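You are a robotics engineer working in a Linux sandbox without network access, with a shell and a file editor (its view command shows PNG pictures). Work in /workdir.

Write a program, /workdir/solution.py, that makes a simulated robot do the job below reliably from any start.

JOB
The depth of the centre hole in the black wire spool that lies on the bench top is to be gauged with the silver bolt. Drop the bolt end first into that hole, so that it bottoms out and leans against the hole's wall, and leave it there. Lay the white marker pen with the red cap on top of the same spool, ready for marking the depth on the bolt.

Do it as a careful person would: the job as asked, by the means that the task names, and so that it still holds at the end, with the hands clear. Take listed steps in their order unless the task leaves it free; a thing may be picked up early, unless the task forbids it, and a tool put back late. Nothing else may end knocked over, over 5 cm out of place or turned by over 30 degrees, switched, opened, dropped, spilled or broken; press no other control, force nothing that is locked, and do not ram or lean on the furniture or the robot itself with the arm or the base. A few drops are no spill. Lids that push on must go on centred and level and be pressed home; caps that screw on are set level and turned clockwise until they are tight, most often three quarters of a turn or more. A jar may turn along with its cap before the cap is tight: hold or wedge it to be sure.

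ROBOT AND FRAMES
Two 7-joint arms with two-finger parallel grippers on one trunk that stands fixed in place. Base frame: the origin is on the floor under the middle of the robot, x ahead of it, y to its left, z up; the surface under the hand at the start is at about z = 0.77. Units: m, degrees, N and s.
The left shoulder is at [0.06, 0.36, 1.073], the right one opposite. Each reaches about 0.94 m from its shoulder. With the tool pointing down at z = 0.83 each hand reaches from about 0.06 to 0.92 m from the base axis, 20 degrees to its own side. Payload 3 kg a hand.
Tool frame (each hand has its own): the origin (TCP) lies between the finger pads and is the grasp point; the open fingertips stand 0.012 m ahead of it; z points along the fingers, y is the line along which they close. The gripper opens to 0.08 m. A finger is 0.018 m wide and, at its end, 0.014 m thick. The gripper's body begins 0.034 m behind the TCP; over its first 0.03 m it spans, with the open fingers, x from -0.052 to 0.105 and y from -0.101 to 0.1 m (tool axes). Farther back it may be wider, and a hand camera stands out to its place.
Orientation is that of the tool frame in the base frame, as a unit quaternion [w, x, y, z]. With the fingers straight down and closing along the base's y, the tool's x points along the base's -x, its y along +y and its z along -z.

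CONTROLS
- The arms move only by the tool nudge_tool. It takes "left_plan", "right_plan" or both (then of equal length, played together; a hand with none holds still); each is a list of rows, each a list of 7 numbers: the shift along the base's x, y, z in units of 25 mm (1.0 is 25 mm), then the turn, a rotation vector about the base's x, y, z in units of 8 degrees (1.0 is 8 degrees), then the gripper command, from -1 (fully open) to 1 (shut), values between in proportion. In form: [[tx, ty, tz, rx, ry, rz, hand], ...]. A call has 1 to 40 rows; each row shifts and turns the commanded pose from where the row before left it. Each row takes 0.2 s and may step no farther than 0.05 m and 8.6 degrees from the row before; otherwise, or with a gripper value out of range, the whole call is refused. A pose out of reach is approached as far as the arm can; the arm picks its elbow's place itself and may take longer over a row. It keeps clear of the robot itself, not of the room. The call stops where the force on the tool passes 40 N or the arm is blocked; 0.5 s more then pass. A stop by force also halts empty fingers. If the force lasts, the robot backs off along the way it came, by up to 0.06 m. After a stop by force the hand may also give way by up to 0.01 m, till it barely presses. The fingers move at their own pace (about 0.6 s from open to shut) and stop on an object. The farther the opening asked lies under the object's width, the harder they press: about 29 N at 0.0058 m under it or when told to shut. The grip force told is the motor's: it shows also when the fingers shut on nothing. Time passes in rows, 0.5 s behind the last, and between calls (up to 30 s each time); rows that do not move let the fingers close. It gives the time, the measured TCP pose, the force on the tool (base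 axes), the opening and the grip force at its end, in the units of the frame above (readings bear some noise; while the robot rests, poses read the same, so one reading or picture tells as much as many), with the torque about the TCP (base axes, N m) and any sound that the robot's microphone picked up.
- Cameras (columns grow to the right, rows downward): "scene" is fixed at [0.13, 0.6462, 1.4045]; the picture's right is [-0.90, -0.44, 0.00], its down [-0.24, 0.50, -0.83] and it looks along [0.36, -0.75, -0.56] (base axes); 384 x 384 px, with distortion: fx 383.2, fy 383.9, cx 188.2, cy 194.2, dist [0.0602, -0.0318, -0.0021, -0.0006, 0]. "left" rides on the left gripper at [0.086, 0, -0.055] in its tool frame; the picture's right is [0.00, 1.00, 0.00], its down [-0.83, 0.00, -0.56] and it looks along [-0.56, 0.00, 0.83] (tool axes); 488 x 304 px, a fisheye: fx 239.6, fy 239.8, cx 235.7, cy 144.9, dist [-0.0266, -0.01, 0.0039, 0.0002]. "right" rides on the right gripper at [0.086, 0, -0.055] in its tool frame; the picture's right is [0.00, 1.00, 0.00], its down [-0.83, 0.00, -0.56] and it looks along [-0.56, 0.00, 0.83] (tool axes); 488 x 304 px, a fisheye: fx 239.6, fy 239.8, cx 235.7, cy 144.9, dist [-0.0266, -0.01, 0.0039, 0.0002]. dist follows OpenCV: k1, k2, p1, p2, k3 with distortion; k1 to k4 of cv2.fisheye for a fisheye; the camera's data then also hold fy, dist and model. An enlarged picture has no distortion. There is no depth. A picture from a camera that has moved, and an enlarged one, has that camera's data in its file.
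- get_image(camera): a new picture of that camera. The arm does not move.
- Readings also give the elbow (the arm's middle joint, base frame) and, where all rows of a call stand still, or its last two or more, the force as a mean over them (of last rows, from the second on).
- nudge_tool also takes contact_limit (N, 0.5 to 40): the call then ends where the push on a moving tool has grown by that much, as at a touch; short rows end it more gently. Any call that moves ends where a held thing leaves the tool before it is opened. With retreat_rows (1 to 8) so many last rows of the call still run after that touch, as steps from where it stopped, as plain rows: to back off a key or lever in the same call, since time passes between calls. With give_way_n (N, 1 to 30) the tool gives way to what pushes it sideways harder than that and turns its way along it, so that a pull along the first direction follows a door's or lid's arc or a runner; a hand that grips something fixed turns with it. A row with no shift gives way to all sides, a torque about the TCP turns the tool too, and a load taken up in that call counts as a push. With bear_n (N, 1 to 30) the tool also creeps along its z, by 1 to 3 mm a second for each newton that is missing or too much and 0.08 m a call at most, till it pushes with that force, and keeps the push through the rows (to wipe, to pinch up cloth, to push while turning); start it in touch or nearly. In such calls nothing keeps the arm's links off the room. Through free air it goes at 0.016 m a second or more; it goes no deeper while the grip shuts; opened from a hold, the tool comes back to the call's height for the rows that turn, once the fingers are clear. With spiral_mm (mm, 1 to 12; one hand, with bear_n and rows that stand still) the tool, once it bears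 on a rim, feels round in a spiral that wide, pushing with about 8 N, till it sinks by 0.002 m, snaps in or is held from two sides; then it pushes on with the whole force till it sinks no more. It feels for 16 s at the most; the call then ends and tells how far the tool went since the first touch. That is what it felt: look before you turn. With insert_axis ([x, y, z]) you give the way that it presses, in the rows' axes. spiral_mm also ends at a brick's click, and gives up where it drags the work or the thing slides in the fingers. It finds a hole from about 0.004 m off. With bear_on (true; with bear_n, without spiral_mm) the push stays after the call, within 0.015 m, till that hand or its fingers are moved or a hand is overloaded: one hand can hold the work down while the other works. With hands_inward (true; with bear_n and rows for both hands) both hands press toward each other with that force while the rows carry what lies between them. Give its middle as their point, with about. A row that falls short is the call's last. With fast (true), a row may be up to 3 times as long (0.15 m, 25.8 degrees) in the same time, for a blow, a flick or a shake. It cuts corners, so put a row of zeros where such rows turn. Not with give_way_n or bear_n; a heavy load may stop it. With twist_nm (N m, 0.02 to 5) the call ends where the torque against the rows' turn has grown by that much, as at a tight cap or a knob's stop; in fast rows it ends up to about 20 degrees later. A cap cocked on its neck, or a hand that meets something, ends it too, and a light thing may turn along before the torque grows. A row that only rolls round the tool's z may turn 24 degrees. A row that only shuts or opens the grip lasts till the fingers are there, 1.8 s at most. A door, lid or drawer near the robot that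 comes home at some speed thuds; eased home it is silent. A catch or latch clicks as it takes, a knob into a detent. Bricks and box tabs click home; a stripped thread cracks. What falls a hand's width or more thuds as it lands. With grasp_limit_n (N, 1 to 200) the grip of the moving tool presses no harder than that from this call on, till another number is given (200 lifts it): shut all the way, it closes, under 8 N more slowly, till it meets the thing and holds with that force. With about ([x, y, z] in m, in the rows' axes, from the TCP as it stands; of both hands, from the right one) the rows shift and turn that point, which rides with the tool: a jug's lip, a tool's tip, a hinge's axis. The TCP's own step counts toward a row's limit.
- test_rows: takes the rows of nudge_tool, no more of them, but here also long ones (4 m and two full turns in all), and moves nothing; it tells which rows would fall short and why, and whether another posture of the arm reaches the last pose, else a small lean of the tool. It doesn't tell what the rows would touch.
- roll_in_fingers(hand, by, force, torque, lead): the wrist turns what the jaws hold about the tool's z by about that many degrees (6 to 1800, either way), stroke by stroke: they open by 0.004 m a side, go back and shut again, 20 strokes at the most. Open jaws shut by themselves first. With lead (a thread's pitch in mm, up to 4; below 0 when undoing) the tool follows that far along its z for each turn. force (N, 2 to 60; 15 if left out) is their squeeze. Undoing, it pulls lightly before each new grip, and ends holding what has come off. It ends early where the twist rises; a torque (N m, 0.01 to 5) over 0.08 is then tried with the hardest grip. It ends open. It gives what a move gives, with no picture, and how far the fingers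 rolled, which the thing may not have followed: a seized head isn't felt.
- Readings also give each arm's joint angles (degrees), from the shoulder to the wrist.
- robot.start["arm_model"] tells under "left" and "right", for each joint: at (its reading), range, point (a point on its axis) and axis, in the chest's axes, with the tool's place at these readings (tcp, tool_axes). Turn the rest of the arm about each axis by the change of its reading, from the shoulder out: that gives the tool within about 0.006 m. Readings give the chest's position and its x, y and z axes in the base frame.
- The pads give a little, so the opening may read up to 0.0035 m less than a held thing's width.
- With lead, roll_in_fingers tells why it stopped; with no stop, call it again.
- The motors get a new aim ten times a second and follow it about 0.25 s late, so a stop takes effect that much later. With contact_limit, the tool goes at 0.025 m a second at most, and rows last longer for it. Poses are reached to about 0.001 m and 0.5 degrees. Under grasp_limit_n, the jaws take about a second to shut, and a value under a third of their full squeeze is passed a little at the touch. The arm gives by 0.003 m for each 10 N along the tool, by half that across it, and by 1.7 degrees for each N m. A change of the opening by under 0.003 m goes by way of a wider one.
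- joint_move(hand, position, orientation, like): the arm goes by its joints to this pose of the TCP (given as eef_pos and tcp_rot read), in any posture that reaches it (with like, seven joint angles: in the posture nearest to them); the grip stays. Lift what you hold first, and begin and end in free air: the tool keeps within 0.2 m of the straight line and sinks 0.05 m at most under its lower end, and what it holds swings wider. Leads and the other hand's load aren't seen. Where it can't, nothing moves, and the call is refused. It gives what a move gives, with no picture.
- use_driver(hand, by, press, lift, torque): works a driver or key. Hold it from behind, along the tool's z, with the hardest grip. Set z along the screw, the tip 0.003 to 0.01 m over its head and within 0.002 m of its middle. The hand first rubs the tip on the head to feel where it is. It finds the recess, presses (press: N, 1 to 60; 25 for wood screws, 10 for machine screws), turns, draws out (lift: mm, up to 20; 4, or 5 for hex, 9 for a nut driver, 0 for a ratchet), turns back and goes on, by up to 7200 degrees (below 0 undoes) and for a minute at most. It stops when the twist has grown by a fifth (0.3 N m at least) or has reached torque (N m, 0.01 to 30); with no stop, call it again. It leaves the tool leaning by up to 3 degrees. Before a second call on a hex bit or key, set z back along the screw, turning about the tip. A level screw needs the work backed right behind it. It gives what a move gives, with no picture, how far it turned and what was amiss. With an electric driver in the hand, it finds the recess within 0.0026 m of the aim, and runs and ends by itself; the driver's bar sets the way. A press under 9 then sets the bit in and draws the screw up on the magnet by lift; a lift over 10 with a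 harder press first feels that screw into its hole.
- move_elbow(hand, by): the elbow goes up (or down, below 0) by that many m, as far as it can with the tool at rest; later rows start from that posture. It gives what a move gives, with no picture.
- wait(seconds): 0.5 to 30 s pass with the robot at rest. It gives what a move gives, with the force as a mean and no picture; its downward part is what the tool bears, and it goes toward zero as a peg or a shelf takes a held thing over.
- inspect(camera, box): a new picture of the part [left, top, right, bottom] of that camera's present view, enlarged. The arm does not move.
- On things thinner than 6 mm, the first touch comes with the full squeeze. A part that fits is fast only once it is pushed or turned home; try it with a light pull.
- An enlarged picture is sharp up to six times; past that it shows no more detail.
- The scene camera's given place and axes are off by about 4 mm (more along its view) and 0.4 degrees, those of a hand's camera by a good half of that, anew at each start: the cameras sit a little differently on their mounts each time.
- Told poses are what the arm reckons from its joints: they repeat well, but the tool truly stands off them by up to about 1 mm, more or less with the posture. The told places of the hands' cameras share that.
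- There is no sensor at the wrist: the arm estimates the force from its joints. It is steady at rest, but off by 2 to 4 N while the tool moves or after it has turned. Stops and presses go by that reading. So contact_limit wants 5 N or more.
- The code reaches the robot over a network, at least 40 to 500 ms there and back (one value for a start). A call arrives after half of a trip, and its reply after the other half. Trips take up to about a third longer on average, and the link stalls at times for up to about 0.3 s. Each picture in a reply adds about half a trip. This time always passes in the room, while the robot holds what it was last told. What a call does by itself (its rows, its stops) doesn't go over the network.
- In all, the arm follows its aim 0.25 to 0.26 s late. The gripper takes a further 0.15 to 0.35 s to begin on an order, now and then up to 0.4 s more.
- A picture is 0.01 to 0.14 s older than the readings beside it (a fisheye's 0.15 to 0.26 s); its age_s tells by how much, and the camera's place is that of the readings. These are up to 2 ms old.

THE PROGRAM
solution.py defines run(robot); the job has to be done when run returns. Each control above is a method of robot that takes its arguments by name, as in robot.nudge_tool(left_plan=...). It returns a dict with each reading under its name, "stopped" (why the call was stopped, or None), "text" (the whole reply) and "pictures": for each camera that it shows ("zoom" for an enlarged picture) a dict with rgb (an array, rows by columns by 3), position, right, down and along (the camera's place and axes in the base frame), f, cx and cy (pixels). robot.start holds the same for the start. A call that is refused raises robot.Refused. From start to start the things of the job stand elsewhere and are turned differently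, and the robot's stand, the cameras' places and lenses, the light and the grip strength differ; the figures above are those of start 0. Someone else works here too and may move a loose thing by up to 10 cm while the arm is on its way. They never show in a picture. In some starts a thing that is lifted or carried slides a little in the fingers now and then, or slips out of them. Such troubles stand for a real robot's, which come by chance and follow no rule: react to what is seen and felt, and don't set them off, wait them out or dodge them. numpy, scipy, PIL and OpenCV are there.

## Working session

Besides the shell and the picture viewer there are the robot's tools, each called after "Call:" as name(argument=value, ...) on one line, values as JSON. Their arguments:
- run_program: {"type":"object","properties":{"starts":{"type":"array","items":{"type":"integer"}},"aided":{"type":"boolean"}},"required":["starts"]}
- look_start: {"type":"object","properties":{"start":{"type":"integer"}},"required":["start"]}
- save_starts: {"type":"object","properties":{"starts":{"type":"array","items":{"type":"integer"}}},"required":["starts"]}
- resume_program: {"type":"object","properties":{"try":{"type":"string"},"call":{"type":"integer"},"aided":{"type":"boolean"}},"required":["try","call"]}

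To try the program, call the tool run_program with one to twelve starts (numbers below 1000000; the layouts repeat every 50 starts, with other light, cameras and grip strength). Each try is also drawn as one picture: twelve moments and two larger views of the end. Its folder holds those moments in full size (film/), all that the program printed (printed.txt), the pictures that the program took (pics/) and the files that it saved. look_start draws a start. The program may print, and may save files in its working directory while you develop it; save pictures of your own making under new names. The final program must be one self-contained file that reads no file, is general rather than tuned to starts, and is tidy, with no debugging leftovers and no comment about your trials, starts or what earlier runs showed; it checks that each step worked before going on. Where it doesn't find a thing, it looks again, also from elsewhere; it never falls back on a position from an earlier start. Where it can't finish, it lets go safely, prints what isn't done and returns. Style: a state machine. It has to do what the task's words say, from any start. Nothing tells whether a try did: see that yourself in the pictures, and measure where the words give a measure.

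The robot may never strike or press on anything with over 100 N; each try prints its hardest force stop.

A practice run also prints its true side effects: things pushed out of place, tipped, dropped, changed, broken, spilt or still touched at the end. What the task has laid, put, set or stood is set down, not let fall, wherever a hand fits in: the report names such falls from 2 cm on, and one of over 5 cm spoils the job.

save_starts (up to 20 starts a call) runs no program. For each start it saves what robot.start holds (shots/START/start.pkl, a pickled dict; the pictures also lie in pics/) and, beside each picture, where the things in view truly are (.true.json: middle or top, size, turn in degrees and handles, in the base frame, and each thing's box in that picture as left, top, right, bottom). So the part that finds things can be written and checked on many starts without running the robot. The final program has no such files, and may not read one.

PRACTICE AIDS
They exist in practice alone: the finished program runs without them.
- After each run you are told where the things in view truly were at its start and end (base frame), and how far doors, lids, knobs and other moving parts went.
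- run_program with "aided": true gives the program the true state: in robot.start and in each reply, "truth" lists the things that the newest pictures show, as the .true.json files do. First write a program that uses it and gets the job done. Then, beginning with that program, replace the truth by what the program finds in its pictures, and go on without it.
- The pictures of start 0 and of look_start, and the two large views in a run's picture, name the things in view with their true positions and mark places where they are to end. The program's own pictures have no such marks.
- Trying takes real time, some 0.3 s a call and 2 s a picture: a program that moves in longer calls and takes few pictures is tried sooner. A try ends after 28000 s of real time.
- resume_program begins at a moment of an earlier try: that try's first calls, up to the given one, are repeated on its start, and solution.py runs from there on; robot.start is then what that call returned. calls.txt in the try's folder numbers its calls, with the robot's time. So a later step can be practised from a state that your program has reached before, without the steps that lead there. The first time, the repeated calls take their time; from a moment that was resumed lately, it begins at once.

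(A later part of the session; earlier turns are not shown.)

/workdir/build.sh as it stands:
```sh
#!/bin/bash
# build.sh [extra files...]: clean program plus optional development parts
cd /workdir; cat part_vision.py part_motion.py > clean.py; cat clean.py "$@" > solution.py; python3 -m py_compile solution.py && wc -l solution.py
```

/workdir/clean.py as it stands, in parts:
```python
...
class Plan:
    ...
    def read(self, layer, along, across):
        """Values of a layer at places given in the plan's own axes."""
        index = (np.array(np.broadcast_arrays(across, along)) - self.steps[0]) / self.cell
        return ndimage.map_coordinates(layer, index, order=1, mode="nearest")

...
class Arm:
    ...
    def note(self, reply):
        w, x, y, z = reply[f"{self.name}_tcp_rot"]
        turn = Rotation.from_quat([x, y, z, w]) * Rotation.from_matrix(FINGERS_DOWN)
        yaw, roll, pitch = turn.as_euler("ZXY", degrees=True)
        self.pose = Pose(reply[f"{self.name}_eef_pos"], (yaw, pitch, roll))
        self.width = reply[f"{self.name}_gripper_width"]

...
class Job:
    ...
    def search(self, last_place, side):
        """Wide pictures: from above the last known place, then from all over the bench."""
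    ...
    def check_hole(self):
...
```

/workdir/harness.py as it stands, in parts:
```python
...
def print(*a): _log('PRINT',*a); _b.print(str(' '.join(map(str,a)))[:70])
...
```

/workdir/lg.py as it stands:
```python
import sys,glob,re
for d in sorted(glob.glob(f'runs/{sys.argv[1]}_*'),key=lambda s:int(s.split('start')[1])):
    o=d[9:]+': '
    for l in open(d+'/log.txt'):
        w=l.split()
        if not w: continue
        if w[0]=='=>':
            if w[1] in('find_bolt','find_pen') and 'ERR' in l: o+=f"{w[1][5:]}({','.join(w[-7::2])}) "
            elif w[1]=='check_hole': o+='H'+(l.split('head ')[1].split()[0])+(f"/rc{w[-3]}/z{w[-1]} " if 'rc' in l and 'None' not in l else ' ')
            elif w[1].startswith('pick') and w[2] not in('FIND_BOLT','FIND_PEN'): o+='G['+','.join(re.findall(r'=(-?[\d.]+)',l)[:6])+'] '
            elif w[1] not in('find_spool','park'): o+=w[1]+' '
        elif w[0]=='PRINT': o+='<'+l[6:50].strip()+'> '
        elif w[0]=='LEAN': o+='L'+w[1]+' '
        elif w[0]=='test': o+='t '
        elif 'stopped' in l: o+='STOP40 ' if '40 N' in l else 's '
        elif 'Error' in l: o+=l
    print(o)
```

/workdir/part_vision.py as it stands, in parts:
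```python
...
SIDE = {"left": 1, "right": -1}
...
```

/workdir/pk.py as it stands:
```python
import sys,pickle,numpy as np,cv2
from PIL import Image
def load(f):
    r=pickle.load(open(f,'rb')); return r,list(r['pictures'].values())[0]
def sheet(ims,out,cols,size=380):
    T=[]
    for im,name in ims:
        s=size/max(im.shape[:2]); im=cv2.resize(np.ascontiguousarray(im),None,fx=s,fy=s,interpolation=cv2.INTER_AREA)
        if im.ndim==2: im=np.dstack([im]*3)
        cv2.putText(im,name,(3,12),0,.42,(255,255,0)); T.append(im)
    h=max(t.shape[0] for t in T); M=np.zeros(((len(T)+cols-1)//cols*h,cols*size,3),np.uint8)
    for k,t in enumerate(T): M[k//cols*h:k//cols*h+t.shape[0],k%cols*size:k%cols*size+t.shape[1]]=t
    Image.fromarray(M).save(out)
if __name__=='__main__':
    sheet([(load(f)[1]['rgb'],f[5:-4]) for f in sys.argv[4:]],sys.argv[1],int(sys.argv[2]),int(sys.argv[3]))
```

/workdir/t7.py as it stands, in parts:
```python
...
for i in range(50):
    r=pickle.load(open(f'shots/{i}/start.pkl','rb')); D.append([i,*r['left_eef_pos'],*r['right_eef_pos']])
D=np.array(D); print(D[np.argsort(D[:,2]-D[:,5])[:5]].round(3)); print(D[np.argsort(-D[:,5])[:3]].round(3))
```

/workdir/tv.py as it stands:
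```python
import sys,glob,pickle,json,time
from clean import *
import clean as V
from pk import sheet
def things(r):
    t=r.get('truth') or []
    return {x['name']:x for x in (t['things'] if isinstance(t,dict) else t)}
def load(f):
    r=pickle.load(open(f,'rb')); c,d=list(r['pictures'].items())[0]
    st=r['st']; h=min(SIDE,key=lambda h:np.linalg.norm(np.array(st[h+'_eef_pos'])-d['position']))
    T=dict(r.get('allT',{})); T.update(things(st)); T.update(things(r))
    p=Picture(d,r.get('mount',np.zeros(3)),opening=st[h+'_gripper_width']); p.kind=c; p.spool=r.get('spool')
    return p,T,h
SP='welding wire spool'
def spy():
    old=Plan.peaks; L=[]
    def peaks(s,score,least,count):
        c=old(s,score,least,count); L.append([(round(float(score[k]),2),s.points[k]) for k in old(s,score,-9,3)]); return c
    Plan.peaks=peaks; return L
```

Call:
run_program(starts=[12,16,17,18,19,20], aided=true)

```text
start 12: the program ran to its end; ended at 186 s after 78 calls; force stops 0; side effects: none; picture: runs/012_start12/film.png
truly, at the start (base frame, m): bolt middle [0.443, 0.234, 0.779], turned -145.0 degrees; welding wire spool middle [0.53, 0.05, 0.797], turned -90.0 degrees; marker pen middle [0.401, -0.174, 0.779], turned 67.0 degrees; abrasive sponge middle [0.665, -0.22, 0.786]; torch trigger middle [0.757, -0.133, 0.788], slid to -0.0 (shut 0.0, open 0.005); welding torch middle [0.761, -0.101, 0.788], turned -145.0 degrees; aluminium test plate middle [0.73, 0.275, 0.773], turned -92.0 degrees; gas nozzle middle [0.75, 0.062, 0.788], turned -145.0 degrees; pliers middle [0.672, 0.509, 0.778], turned -94.0 degrees; wire brush middle [0.775, 0.5, 0.79], turned -86.0 degrees; rusty steel flat bar middle [0.85, 0.365, 0.772], turned -90.0 degrees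; front push clamp lever middle [0.977, 0.143, 0.969], turned to -0.0 degrees (shut 0.0, open 72.0)
truly, at the end (base frame, m): bolt middle [0.527, 0.051, 0.792], turned -108.0 degrees; welding wire spool middle [0.53, 0.05, 0.797], turned -90.0 degrees; marker pen middle [0.401, -0.174, 0.779], turned 67.0 degrees; pliers middle [0.672, 0.509, 0.778], turned -94.0 degrees
truly, parts that move: torch trigger slides from 0 (shut) to 5 (open) mm: -0 at the start, -0 to -0 on the way, -0 at the end; front push clamp lever turns from 0 (shut) to 72 (open) degrees: -0 at the start, -0 to -0 on the way, -0 at the end; front push clamp link turns from 0 (shut) to 36 (open) degrees: -0 at the start, -0 to -0 on the way, -0 at the end
The bolt has moved.
Done: the bolt leans in the hole and the pen lies on the spool.

start 16: the program ran to its end; ended at 219 s after 99 calls; force stops 0; side effects: none; picture: runs/012_start16/film.png
truly, at the start (base frame, m): bolt middle [0.508, 0.115, 0.779], turned 142.0 degrees; welding wire spool middle [0.509, -0.128, 0.797], turned 87.0 degrees; marker pen middle [0.521, -0.33, 0.779], turned -160.0 degrees; aluminium test plate middle [0.78, 0.175, 0.773], turned -92.0 degrees; gas nozzle middle [0.8, -0.038, 0.788], turned -145.0 degrees; wire brush middle [0.825, 0.4, 0.79], turned -86.0 degrees; pliers middle [0.722, 0.41, 0.778], turned -94.0 degrees; rusty steel flat bar middle [0.9, 0.265, 0.772], turned -90.0 degrees; front push clamp lever middle [1.027, 0.043, 0.969], turned to -0.0 degrees (shut 0.0, open 72.0); abrasive sponge middle [0.715, -0.32, 0.786]; front push clamp link middle [1.039, 0.043, 0.938], turned to -0.0 degrees (shut 0.0, open 36.0)
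truly, at the end (base frame, m): bolt middle [0.505, -0.13, 0.797], turned 37.0 degrees; welding wire spool middle [0.509, -0.128, 0.797], turned 87.0 degrees; marker pen middle [0.521, -0.33, 0.779], turned -160.0 degrees
truly, parts that move: front push clamp lever turns from 0 (shut) to 72 (open) degrees: -0 at the start, -0 to -0 on the way, -0 at the end; front push clamp link turns from 0 (shut) to 36 (open) degrees: -0 at the start, -0 to -0 on the way, -0 at the end; torch trigger slides from 0 (shut) to 5 (open) mm: -0 at the start, -0 to -0 on the way, -0 at the end
The bolt has moved.
Done: the bolt leans in the hole and the pen lies on the spool.

start 17: the program ran to its end; ended at 156 s after 68 calls; force stops 0; side effects: none; picture: runs/012_start17/film.png
truly, at the start (base frame, m): bolt middle [0.47, 0.413, 0.779], turned -55.0 degrees; welding wire spool middle [0.489, 0.169, 0.797], turned 9.0 degrees; marker pen middle [0.425, -0.082, 0.779], turned -39.0 degrees; gas nozzle middle [0.75, 0.012, 0.788], turned -145.0 degrees; torch trigger middle [0.757, -0.183, 0.788], slid to -0.0 (shut 0.0, open 0.005); abrasive sponge middle [0.665, -0.27, 0.786]; welding torch middle [0.761, -0.151, 0.788], turned -145.0 degrees; aluminium test plate middle [0.73, 0.225, 0.773], turned -92.0 degrees
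truly, at the end (base frame, m): bolt middle [0.492, 0.177, 0.798], turned -102.0 degrees; welding wire spool middle [0.489, 0.169, 0.797], turned 9.0 degrees; marker pen middle [0.425, -0.082, 0.779], turned -39.0 degrees; pliers middle [0.672, 0.459, 0.778], turned -94.0 degrees
truly, parts that move: torch trigger slides from 0 (shut) to 5 (open) mm: -0 at the start, -0 to -0 on the way, -0 at the end; front push clamp lever turns from 0 (shut) to 72 (open) degrees: -0 at the start, -0 to -0 on the way, -0 at the end; arc switch turns from 0 (shut) to 60 (open) degrees: 0 at the start, 0 to 0 on the way, 0 at the end; work lamp switch turns from 0 (shut) to 60 (open) degrees: 60 at the start, 60 to 60 on the way, 60 at the end
Done: the bolt leans in the hole and the pen lies on the spool.

start 18: the program ran to its end; ended at 214 s after 98 calls; force stops 0; side effects: none; picture: runs/012_start18/film.png
truly, at the start (base frame, m): bolt middle [0.549, 0.157, 0.779], turned 18.0 degrees; welding wire spool middle [0.48, -0.05, 0.797], turned -90.0 degrees; marker pen middle [0.363, -0.303, 0.779], turned -76.0 degrees; abrasive sponge middle [0.615, -0.32, 0.786]; aluminium test plate middle [0.68, 0.175, 0.773], turned -92.0 degrees; torch trigger middle [0.707, -0.233, 0.788], slid to -0.0 (shut 0.0, open 0.005); welding torch middle [0.711, -0.201, 0.788], turned -145.0 degrees; gas nozzle middle [0.7, -0.038, 0.788], turned -145.0 degrees; wire brush middle [0.725, 0.4, 0.79], turned -86.0 degrees; rusty steel flat bar middle [0.8, 0.265, 0.772], turned -90.0 degrees; pliers middle [0.622, 0.41, 0.778], turned -94.0 degrees; front push clamp lever middle [0.927, 0.043, 0.969], turned to -0.0 degrees (shut 0.0, open 72.0); front push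 clamp link middle [0.939, 0.043, 0.938], turned to -0.0 degrees (shut 0.0, open 36.0)
truly, at the end (base frame, m): bolt middle [0.485, -0.047, 0.798], turned -114.0 degrees; welding wire spool middle [0.48, -0.05, 0.797], turned -90.0 degrees; marker pen middle [0.363, -0.303, 0.779], turned -76.0 degrees; pliers middle [0.622, 0.41, 0.778], turned -94.0 degrees; abrasive sponge middle [0.615, -0.32, 0.786]; arc switch middle [0.688, 0.585, 0.832], turned to 0.0 degrees (shut 0.0, open 60.0)
truly, parts that move: torch trigger slides from 0 (shut) to 5 (open) mm: -0 at the start, -0 to -0 on the way, -0 at the end; front push clamp lever turns from 0 (shut) to 72 (open) degrees: -0 at the start, -0 to -0 on the way, -0 at the end; front push clamp link turns from 0 (shut) to 36 (open) degrees: -0 at the start, -0 to -0 on the way, -0 at the end; arc switch turns from 0 (shut) to 60 (open) degrees: 0 at the start, 0 to 0 on the way, 0 at the end
The bolt has moved.
drop_bolt: the held thing slipped out
Done: the bolt leans in the hole and the pen lies on the spool.

start 19: the program ran to its end; ended at 157 s after 72 calls; force stops 0; side effects: none; picture: runs/012_start19/film.png
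truly, at the start (base frame, m): bolt middle [0.486, 0.299, 0.779], turned 151.0 degrees; welding wire spool middle [0.48, 0.05, 0.797], turned -90.0 degrees; marker pen middle [0.416, -0.252, 0.779], turned 174.0 degrees; abrasive sponge middle [0.615, -0.22, 0.786]; aluminium test plate middle [0.68, 0.275, 0.773], turned -92.0 degrees; wire brush middle [0.725, 0.5, 0.79], turned -86.0 degrees; pliers middle [0.622, 0.509, 0.778], turned -94.0 degrees; torch trigger middle [0.707, -0.133, 0.788], slid to -0.0 (shut 0.0, open 0.005); welding torch middle [0.711, -0.101, 0.788], turned -145.0 degrees; rusty steel flat bar middle [0.8, 0.365, 0.772], turned -90.0 degrees; front push clamp lever middle [0.927, 0.143, 0.969], turned to -0.0 degrees (shut 0.0, open 72.0); gas nozzle middle [0.7, 0.062, 0.788], turned -145.0 degrees; front push clamp link middle [0.939, 0.143, 0.938], turned to -0.0 degrees (shut 0.0, open 36.0); arc switch middle [0.688, 0.685, 0.832], turned to 0.0 degrees (shut 0.0, open 60.0)
truly, at the end (base frame, m): bolt middle [0.485, 0.057, 0.798], turned -135.0 degrees; welding wire spool middle [0.48, 0.05, 0.797], turned -90.0 degrees; marker pen middle [0.416, -0.252, 0.779], turned 174.0 degrees; pliers middle [0.622, 0.509, 0.778], turned -94.0 degrees
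truly, parts that move: torch trigger slides from 0 (shut) to 5 (open) mm: -0 at the start, -0 to -0 on the way, -0 at the end; front push clamp lever turns from 0 (shut) to 72 (open) degrees: -0 at the start, -0 to -0 on the way, -0 at the end; front push clamp link turns from 0 (shut) to 36 (open) degrees: -0 at the start, -0 to -0 on the way, -0 at the end; arc switch turns from 0 (shut) to 60 (open) degrees: 0 at the start, 0 to 0 on the way, 0 at the end
The bolt has moved.
Done: the bolt leans in the hole and the pen lies on the spool.

start 20: the program ran to its end; ended at 158 s after 68 calls; force stops 0; side effects: none; picture: runs/012_start20/film.png
truly, at the start (base frame, m): bolt middle [0.576, 0.261, 0.779], turned -77.0 degrees; welding wire spool middle [0.404, -0.015, 0.797], turned -9.0 degrees; marker pen middle [0.426, -0.326, 0.779], turned 18.0 degrees; abrasive sponge middle [0.615, -0.32, 0.786]; torch trigger middle [0.707, -0.233, 0.788], slid to -0.0 (shut 0.0, open 0.005); welding torch middle [0.711, -0.201, 0.788], turned -145.0 degrees; gas nozzle middle [0.7, -0.038, 0.788], turned -145.0 degrees; aluminium test plate middle [0.68, 0.175, 0.773], turned -92.0 degrees; wire brush middle [0.725, 0.4, 0.79], turned -86.0 degrees; pliers middle [0.622, 0.409, 0.778], turned -94.0 degrees; front push clamp lever middle [0.927, 0.043, 0.969], turned to -0.0 degrees (shut 0.0, open 72.0); rusty steel flat bar middle [0.8, 0.265, 0.772], turned -90.0 degrees; front push clamp link middle [0.939, 0.043, 0.938], turned to -0.0 degrees (shut 0.0, open 36.0)
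truly, at the end (base frame, m): bolt middle [0.407, -0.016, 0.793], turned -122.0 degrees; welding wire spool middle [0.404, -0.015, 0.797], turned -9.0 degrees; marker pen middle [0.426, -0.326, 0.779], turned 18.0 degrees; pliers middle [0.622, 0.409, 0.778], turned -94.0 degrees; abrasive sponge middle [0.615, -0.32, 0.786]; arc switch middle [0.688, 0.585, 0.832], turned to 0.0 degrees (shut 0.0, open 60.0)
truly, parts that move: torch trigger slides from 0 (shut) to 5 (open) mm: -0 at the start, -0 to -0 on the way, -0 at the end; front push clamp lever turns from 0 (shut) to 72 (open) degrees: -0 at the start, -0 to -0 on the way, -0 at the end; front push clamp link turns from 0 (shut) to 36 (open) degrees: -0 at the start, -0 to -0 on the way, -0 at the end; arc switch turns from 0 (shut) to 60 (open) degrees: 0 at the start, 0 to 0 on the way, 0 at the end; work lamp switch turns from 0 (shut) to 60 (open) degrees: 60 at the start, 60 to 60 on the way, 60 at the end
Done: the bolt leans in the hole and the pen lies on the spool.
```

```bash
cd /workdir && python3 lg.py 012; grep -h OFFSET runs/012_*/log.txt
```

```text
start12: OFFSET L@0.20 HNone bolt(-1.2,0.2,0.0,2.0) <The bolt has moved.> pick_bolt bolt(-0.9,-0.8,0.0,2.0) G[-0.022000000000000002,0.018,0,-15,0.0,0.0] drop_bolt L@0.20 H16.7/rc14.9/z0.799 s tip_bolt L42@0.75 H18.9/rc3.2/z0.792 stub <Done: the bolt leans in the hole and the pen> 
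start16: OFFSET L@0.19 HNone bolt(0.8,0.1,0.0,1.0) <The bolt has moved.> pick_bolt bolt(0.7,0.5,0.0,1.0) G[0.0,0.057,90,0,0.0,0] free_bolt bolt(0.4,-0.0,0.0,1.0) G[-0.022000000000000002,0.018,0,-15,0.0,0.0] t t drop_bolt t L@0.29 H11.2/rc10.0/z0.799 s tip_bolt L32@0.55 H17.0/rc4.5/z0.797 stub <Done: the bolt leans in the hole and the pen> 
start17: OFFSET L@0.22 HNone bolt(0.2,1.1,0.0,1.0) G[-0.022000000000000002,0.018,0,-15,0.0,0.0] drop_bolt L0@0.34 H3.2/rc2.0/z0.799 s tip_bolt L22@0.61 H16.7/rc8.5/z0.798 stub <Done: the bolt leans in the hole and the pen> 
start18: OFFSET L@0.20 HNone bolt(-1.0,0.3,0.0,0.0) <The bolt has moved.> pick_bolt bolt(-1.6,1.2,0.0,0.0) G[-0.022000000000000002,0.018,0,-15,0.0,0.0] s <drop_bolt: the held thing slipped out> drop_bolt recover L@0.20 HNone bolt(0.4,2.2,2.0,4.0) G[-0.022000000000000002,0.018,180,28,0.0,0.0] drop_bolt L@0.20 H6.6/rc6.1/z0.799 s tip_bolt L19@0.54 H5.4/rc5.8/z0.798 stub <Done: the bolt leans in the hole and the pen> 
start19: OFFSET L@0.20 HNone bolt(0.3,-0.2,0.0,1.0) <The bolt has moved.> pick_bolt bolt(0.3,-0.1,0.0,1.0) G[-0.022000000000000002,0.018,180,28,0.0,0.0] drop_bolt L@0.28 H3.1/rc1.4/z0.799 s tip_bolt L22@0.52 H18.1/rc8.6/z0.798 stub <Done: the bolt leans in the hole and the pen> 
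start20: OFFSET L@0.21 HNone bolt(-0.3,1.0,0.0,1.0) G[-0.022000000000000002,0.018,0,-15,0.0,0.0] drop_bolt L@0.23 H14.4/rc12.5/z0.799 s tip_bolt L41@0.74 H15.9/rc3.2/z0.793 stub <Done: the bolt leans in the hole and the pen> 
=> OFFSET x 0.013
=> OFFSET x 0.008
=> OFFSET x 0.0
=> OFFSET x 0.0
=> OFFSET x 0.0
=> OFFSET x 0.008
```

```bash
cd /workdir && cat > t16.py <<'E'
from tv import *
R=[];M=Counter();Z=Counter()
for f in sorted(glob.glob('shots/*/start.pkl')):
    s=pickle.load(open(f,'rb'))
    for h in SIDE:
        d=s['pictures'][h]; w,x,y,z=s[h+'_tcp_rot']; A=Rotation.from_quat([x,y,z,w]).as_matrix()
        R.append(np.r_[A.T@(np.array(d['position'])-s[h+'_eef_pos']),A.T@d['along'],A.T@d['right'],d['f'],d['cx'],d['cy'],d['rgb'].shape[:2]]); M[d.get('model')]+=1
    for t in glob.glob(f.replace('start.pkl','pics/*.true.json')):
        T=json.load(open(t)); T=T['things'] if isinstance(T,dict) else T
        for x in T:
            if x['name'] in('bolt','marker pen',SP): Z[(x['name'],x['centre'][2],str(x.get('size')))]+=1
R=np.array(R); np.set_printoptions(suppress=True,precision=4,linewidth=200); print(len(R),M); print(R.min(0)); print(R.max(0)); print(Z); print(sorted(int(f.split('/')[1]) for f in glob.glob('shots/*/start.pkl'))[-5:])
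E
python3 t16.py
```

```text
100 Counter({'fisheye': 100})
[  0.0847  -0.0011  -0.0554  -0.5645  -0.003    0.8255  -0.0024   1.      -0.0024 239.6    235.7    144.9    304.     488.    ]
[  0.0872   0.0008  -0.0533  -0.5609   0.0026   0.8279   0.003    1.       0.0019 239.6    235.7    144.9    304.     488.    ]
Counter({('bolt', 0.779, '[0.058, 0.02, 0.017]'): 150, ('welding wire spool', 0.797, '[0.2, 0.2, 0.055]'): 150, ('marker pen', 0.779, '[0.135, 0.02, 0.018]'): 150})
[45, 46, 47, 48, 49]
```

```bash
cd /workdir && ./build.sh harness.py x_place.py && python3 - <<'E'
import ast,re,collections
s=open('/workdir/clean.py').read(); t=ast.parse(s)
names=set()
for n in ast.walk(t):
    if isinstance(n,(ast.FunctionDef,ast.ClassDef)): names.add(n.name)
    if isinstance(n,ast.Name) and isinstance(n.ctx,ast.Store): names.add(n.id)
    if isinstance(n,ast.Attribute) and isinstance(n.ctx,ast.Store): names.add(n.attr)
    if isinstance(n,ast.alias): names.add(n.asname or n.name)
print([n for n in names if len(re.findall(r'\b'+n+r'\b',s))<2])
print(max(map(len,s.splitlines())))
for fn in ast.walk(t):
    if isinstance(fn,ast.FunctionDef):
        st={n.id for n in ast.walk(fn) if isinstance(n,ast.Name) and isinstance(n.ctx,ast.Store)}|{a.arg for a in fn.args.args}
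        ld={n.id for n in ast.walk(fn) if isinstance(n,ast.Name) and isinstance(n.ctx,ast.Load)}
        if st-ld-{'_','self'}: print(fn.name,st-ld)
E
```

```text
1075 solution.py
['free_bolt', 'shove', 'find_spool', 'lay_pen', 'check_hole', 'find_pen', 'pick_bolt', 'pick_pen', 'find_bolt', 'tip_bolt', 'drop_bolt']
115
```

Call:
run_program(starts=[7], aided=true)

```text
start 7: the program ran to its end; ended at 343 s after 153 calls; force stops 0; side effects: none; picture: runs/013_start7/film.png
truly, at the start (base frame, m): bolt middle [0.58, 0.248, 0.779], turned 122.0 degrees; welding wire spool middle [0.41, 0.032, 0.797], turned 86.0 degrees; marker pen middle [0.428, -0.269, 0.779], turned -26.0 degrees; abrasive sponge middle [0.615, -0.27, 0.786]; aluminium test plate middle [0.68, 0.225, 0.773], turned -92.0 degrees; torch trigger middle [0.707, -0.183, 0.788], slid to -0.0 (shut 0.0, open 0.005); welding torch middle [0.711, -0.151, 0.788], turned -145.0 degrees; front push clamp lever middle [0.927, 0.093, 0.969], turned to -0.0 degrees (shut 0.0, open 72.0); wire brush middle [0.725, 0.45, 0.79], turned -86.0 degrees; rusty steel flat bar middle [0.8, 0.315, 0.772], turned -90.0 degrees; front push clamp link middle [0.939, 0.093, 0.938], turned to -0.0 degrees (shut 0.0, open 36.0); gas nozzle middle [0.7, 0.012, 0.788], turned -145.0 degrees; pliers middle [0.622, 0.46, 0.778], turned -94.0 degrees
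truly, at the end (base frame, m): bolt middle [0.414, 0.025, 0.8], turned 134.0 degrees; welding wire spool middle [0.41, 0.032, 0.797], turned 86.0 degrees; marker pen middle [0.407, 0.074, 0.834], turned 0.0 degrees; pliers middle [0.622, 0.46, 0.778], turned -94.0 degrees; abrasive sponge middle [0.615, -0.27, 0.786]; arc switch middle [0.688, 0.635, 0.832], turned to 0.0 degrees (shut 0.0, open 60.0)
truly, parts that move: torch trigger slides from 0 (shut) to 5 (open) mm: -0 at the start, -0 to -0 on the way, -0 at the end; front push clamp lever turns from 0 (shut) to 72 (open) degrees: -0 at the start, -0 to -0 on the way, -0 at the end; front push clamp link turns from 0 (shut) to 36 (open) degrees: -0 at the start, -0 to -0 on the way, -0 at the end; arc switch turns from 0 (shut) to 60 (open) degrees: 0 at the start, 0 to 0 on the way, 0 at the end; front push clamp plunger slides from 0 (shut) to 35 (open) mm: 0.7 at the start, 0.7 to 0.7 on the way, 0.7 at the end
KIND plate
The bolt has moved.
Done: the bolt leans in the hole and the pen lies on the spool.
```

```bash
cd /workdir && python3 lg.py 013; grep -n -A14 "STATE drop_bolt" runs/013_start7/log.txt | cut -c1-260 | sed 's/mark.*//' ; python3 pk.py o.png 3 400 $(ls runs/013_start7/*check_hole.pkl | tail -3); ls runs/013_start7/film
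```

```text
start7: L@0.20 HNone bolt(0.7,0.6,0.0,1.0) G[0.0,0.009,180,0,0.0,0] PLACED L@0.20 HNone bolt(1.4,0.5,-6.0,1.0) <The bolt has moved.> pick_bolt bolt(1.0,0.6,-6.0,1.0) s G[-0.022000000000000002,0.018,180,28,0.0,0.0] drop_bolt L15@0.64 H16.3/rc8.1/z0.8 pen(0.6,-0.1,0.0,-0.6) G[0,0.017,0,0,0,0.0] lay_pen L15@0.52 H16.3/rc8.1/z0.8 pen(0.1,0.4,0.0,-0.2) <Done: the bolt leans in the hole and the pen> 
98:STATE drop_bolt
99-  mv 200.8 l 17  [0.4121, 0.0791, 0.9192] w 0.0162 F [-0.9, 0.1, -0.5] [-5, -3, 37, 151, 80, 39, -130]  | bolt[0.411, 0.076, 0.891]y92.0t76 
100-  pic 34 left
101-  mv 203.3 l 5  [0.4096, 0.0299, 0.9038] w 0.0162 F [0.1, -1.6, -0.9] [-1, 4, 40, 146, 83, 31, -130]  | bolt[0.409, 0.027, 0.875]y92.0t76 
102-  mv 212.2 l 40 feel [0.409, 0.0297, 0.8639] w 0.0162 F [0.8, 2.2, 1.5] [0, 13, 39, 144, 88, 26, -139]  | bolt[0.408, 0.027, 0.835]y92.0t76 
103-  mv 215.5 l 12 feel [0.4093, 0.0297, 0.8536] w 0.0162 F [-1.3, -0.6, -1.8] [0, 15, 39, 143, 90, 25, -141]  | bolt[0.408, 0.027, 0.825]y92.0t76 
104-  mv 217.4 l 3  [0.4093, 0.0297, 0.8537] w 0.036 F [-1.0, -0.5, -0.5] [0, 15, 39, 143, 90, 25, -141]  | bolt[0.414, 0.025, 0.8]y134.0t71 
105-=> drop_bolt FIND_SPOOL 
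106-STATE find_spool
107-  mv 218.9 l 3  [0.4093, 0.0297, 0.8745] w 0.036 F [-1.4, -1.5, 0.0] [0, 11, 39, 144, 87, 27, -136]  | bolt[0.414, 0.025, 0.8]y134.0t71 
108-  mv 224.7 l 20  [0.4622, 0.0315, 1.0229] w 0.0796 F [2.0, -2.1, -1.4] [8, 12, 28, 110, 10, 80, 33]  | bolt[0.414, 0.025, 0.8]y134.0t71 
109-  pic 35 left
110-  mv 228.2 l 7  [0.464, 0.0306, 0.9575] w 0.0796 F [1.1, -3.4, -1.7] [9, 17, 27, 114, 8, 73, 32]  | bolt[0.414, 0.025, 0.8]y134.0t71 
111-  pic 36 zoom
112-=> find_spool CHECK_HOLE 
00_0s.png
01_21s.png
02_42s.png
03_69s.png
04_90s.png
05_110s.png
06_138s.png
07_165s.png
08_196s.png
09_252s.png
10_296s.png
11_343s.png
```

View /workdir/o.png

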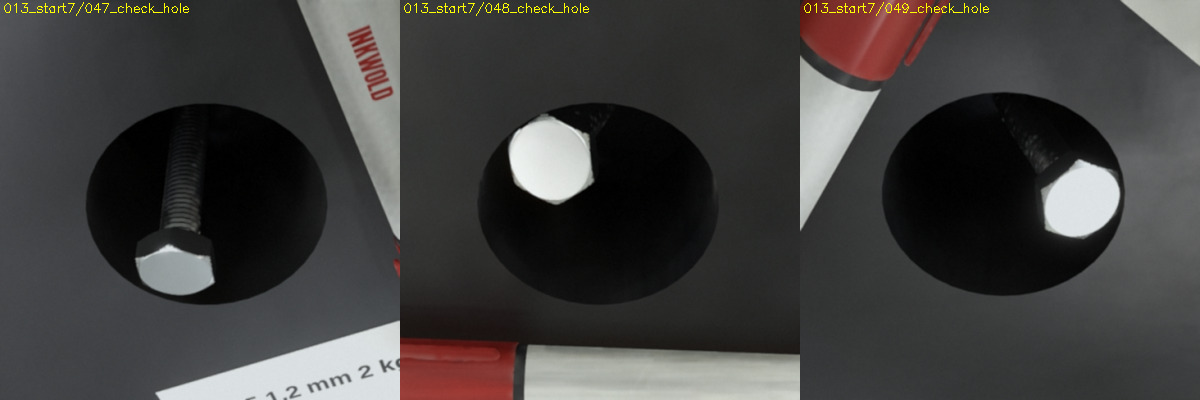

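```bash
cd /workdir && cat > t17.py <<'E'
import glob,re,numpy as np
R=[]
for d in sorted(glob.glob('runs/*/log.txt')):
    L=[l for l in open(d) if ' mv ' in l and 'bolt[' in l and 'weld[' in l]
    if not L: continue
    m=re.search(r'bolt(\[.*?\])y(\S+?)t(\S+)',L[-1]); s=eval(re.search(r'weld(\[.*?\])',L[-1])[1]); b=eval(m[1])
    rc=np.hypot(b[0]-s[0],b[1]-s[1])
    if rc<.02: R.append((m[3],b[2],round(rc*1e3,1),d[5:-8]))
for r in sorted(R): print(*r,end=' | ')
E
python3 t17.py; grep -o '"name": "bolt"[^}]*}' shots/0/pics/*scene.true.json | head -2; python3 - <<'E'
import pickle,glob
r=pickle.load(open(sorted(glob.glob('/workdir/runs/013_start7/*check_hole.pkl'))[-1],'rb')); print(r['allT']['bolt']); print(r['allT']['welding wire spool'])
E
```

```text
104 0.798 9.2 011_start14 | 106 0.798 8.5 012_start17 | 116 0.792 1.0 010_start4 | 116 0.797 4.5 012_start16 | 125 0.793 3.2 012_start20 | 126 0.793 2.0 010_start14 | 126 0.793 2.0 010_start9 | 129 0.792 0.0 010_start2 | 130 0.792 3.2 012_start12 | 131 0.792 1.4 010_start8 | 132 0.792 1.4 010_start6 | 41 0.795 3.2 009_start15 | 42 0.795 4.0 009_start49 | 45 0.794 2.2 009_start5 | 61 0.799 3.2 009_start0 | 61 0.799 3.6 009_start3 | 61 0.799 4.1 009_start1 | 61 0.799 5.7 009_start47 | 62 0.799 4.0 009_start21 | 64 0.799 4.1 009_start28 | 64 0.799 4.5 009_start43 | 65 0.799 5.0 008_start0 | 69 0.799 6.7 009_start29 | 69 0.799 7.2 011_start8 | 70 0.799 5.8 008_start7 | 71 0.8 8.1 013_start7 | 74 0.799 7.6 011_start9 | 78 0.799 8.1 011_start2 | 83 0.799 9.2 011_start47 | 88 0.798 8.0 009_start31 | 98 0.798 5.8 012_start18 | 99 0.798 8.6 012_start19 | "name": "bolt", "centre": [0.548, 0.254, 0.779], "size": [0.058, 0.02, 0.017], "yaw": 70.0, "tilt": 0, "foot_top_z": [0.77, 0.787], "box": [79, 291, 106, 313]}
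{'name': 'bolt', 'centre': [0.414, 0.025, 0.8], 'size': [0.058, 0.02, 0.017], 'yaw': 134.0, 'tilt': 71, 'foot_top_z': [0.769, 0.83]}
{'name': 'welding wire spool', 'centre': [0.41, 0.032, 0.797], 'size': [0.2, 0.2, 0.055], 'yaw': 86.0, 'tilt': 0, 'foot_top_z': [0.77, 0.825]}
```

```bash
cd /workdir && python3 - <<'E'
import pickle,glob,numpy as np
for d in sorted(glob.glob('runs/0*')):
    F=sorted(glob.glob(d+'/*check_hole.pkl'))
    if not F: continue
    r=pickle.load(open(F[-1],'rb')); T=r.get('allT',{})
    if 'bolt' in T:
        b=T['bolt']; s=T['welding wire spool']; o=np.array(b['centre'])-s['centre']
        print(d[5:],b['centre'][2],b['foot_top_z'],'yaw',b['yaw'],'tilt',b['tilt'],'rc',round(np.hypot(*o[:2])*1e3,1))
E
```

```text
011_start14 0.798 [0.768, 0.829] yaw -139.0 tilt 104 rc 9.2
011_start2 0.799 [0.768, 0.831] yaw 83.0 tilt 78 rc 8.1
011_start47 0.799 [0.768, 0.83] yaw 108.0 tilt 83 rc 9.2
011_start7 0.785 [0.776, 0.793] yaw 121.0 tilt 0 rc 331.3
011_start8 0.799 [0.769, 0.83] yaw 59.0 tilt 69 rc 7.2
011_start9 0.799 [0.768, 0.831] yaw 92.0 tilt 74 rc 7.6
012_start12 0.792 [0.764, 0.821] yaw -108.0 tilt 130 rc 3.2
012_start16 0.797 [0.766, 0.827] yaw 37.0 tilt 116 rc 4.5
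012_start17 0.798 [0.768, 0.828] yaw -102.0 tilt 106 rc 8.5
012_start18 0.798 [0.767, 0.83] yaw -114.0 tilt 98 rc 5.8
012_start19 0.798 [0.767, 0.83] yaw -135.0 tilt 99 rc 8.6
012_start20 0.793 [0.763, 0.823] yaw -122.0 tilt 125 rc 3.2
013_start7 0.8 [0.769, 0.83] yaw 134.0 tilt 71 rc 8.1
```

```bash
cd /workdir && ./build.sh && cmp solution.py clean.py
```

```text
991 solution.py
```

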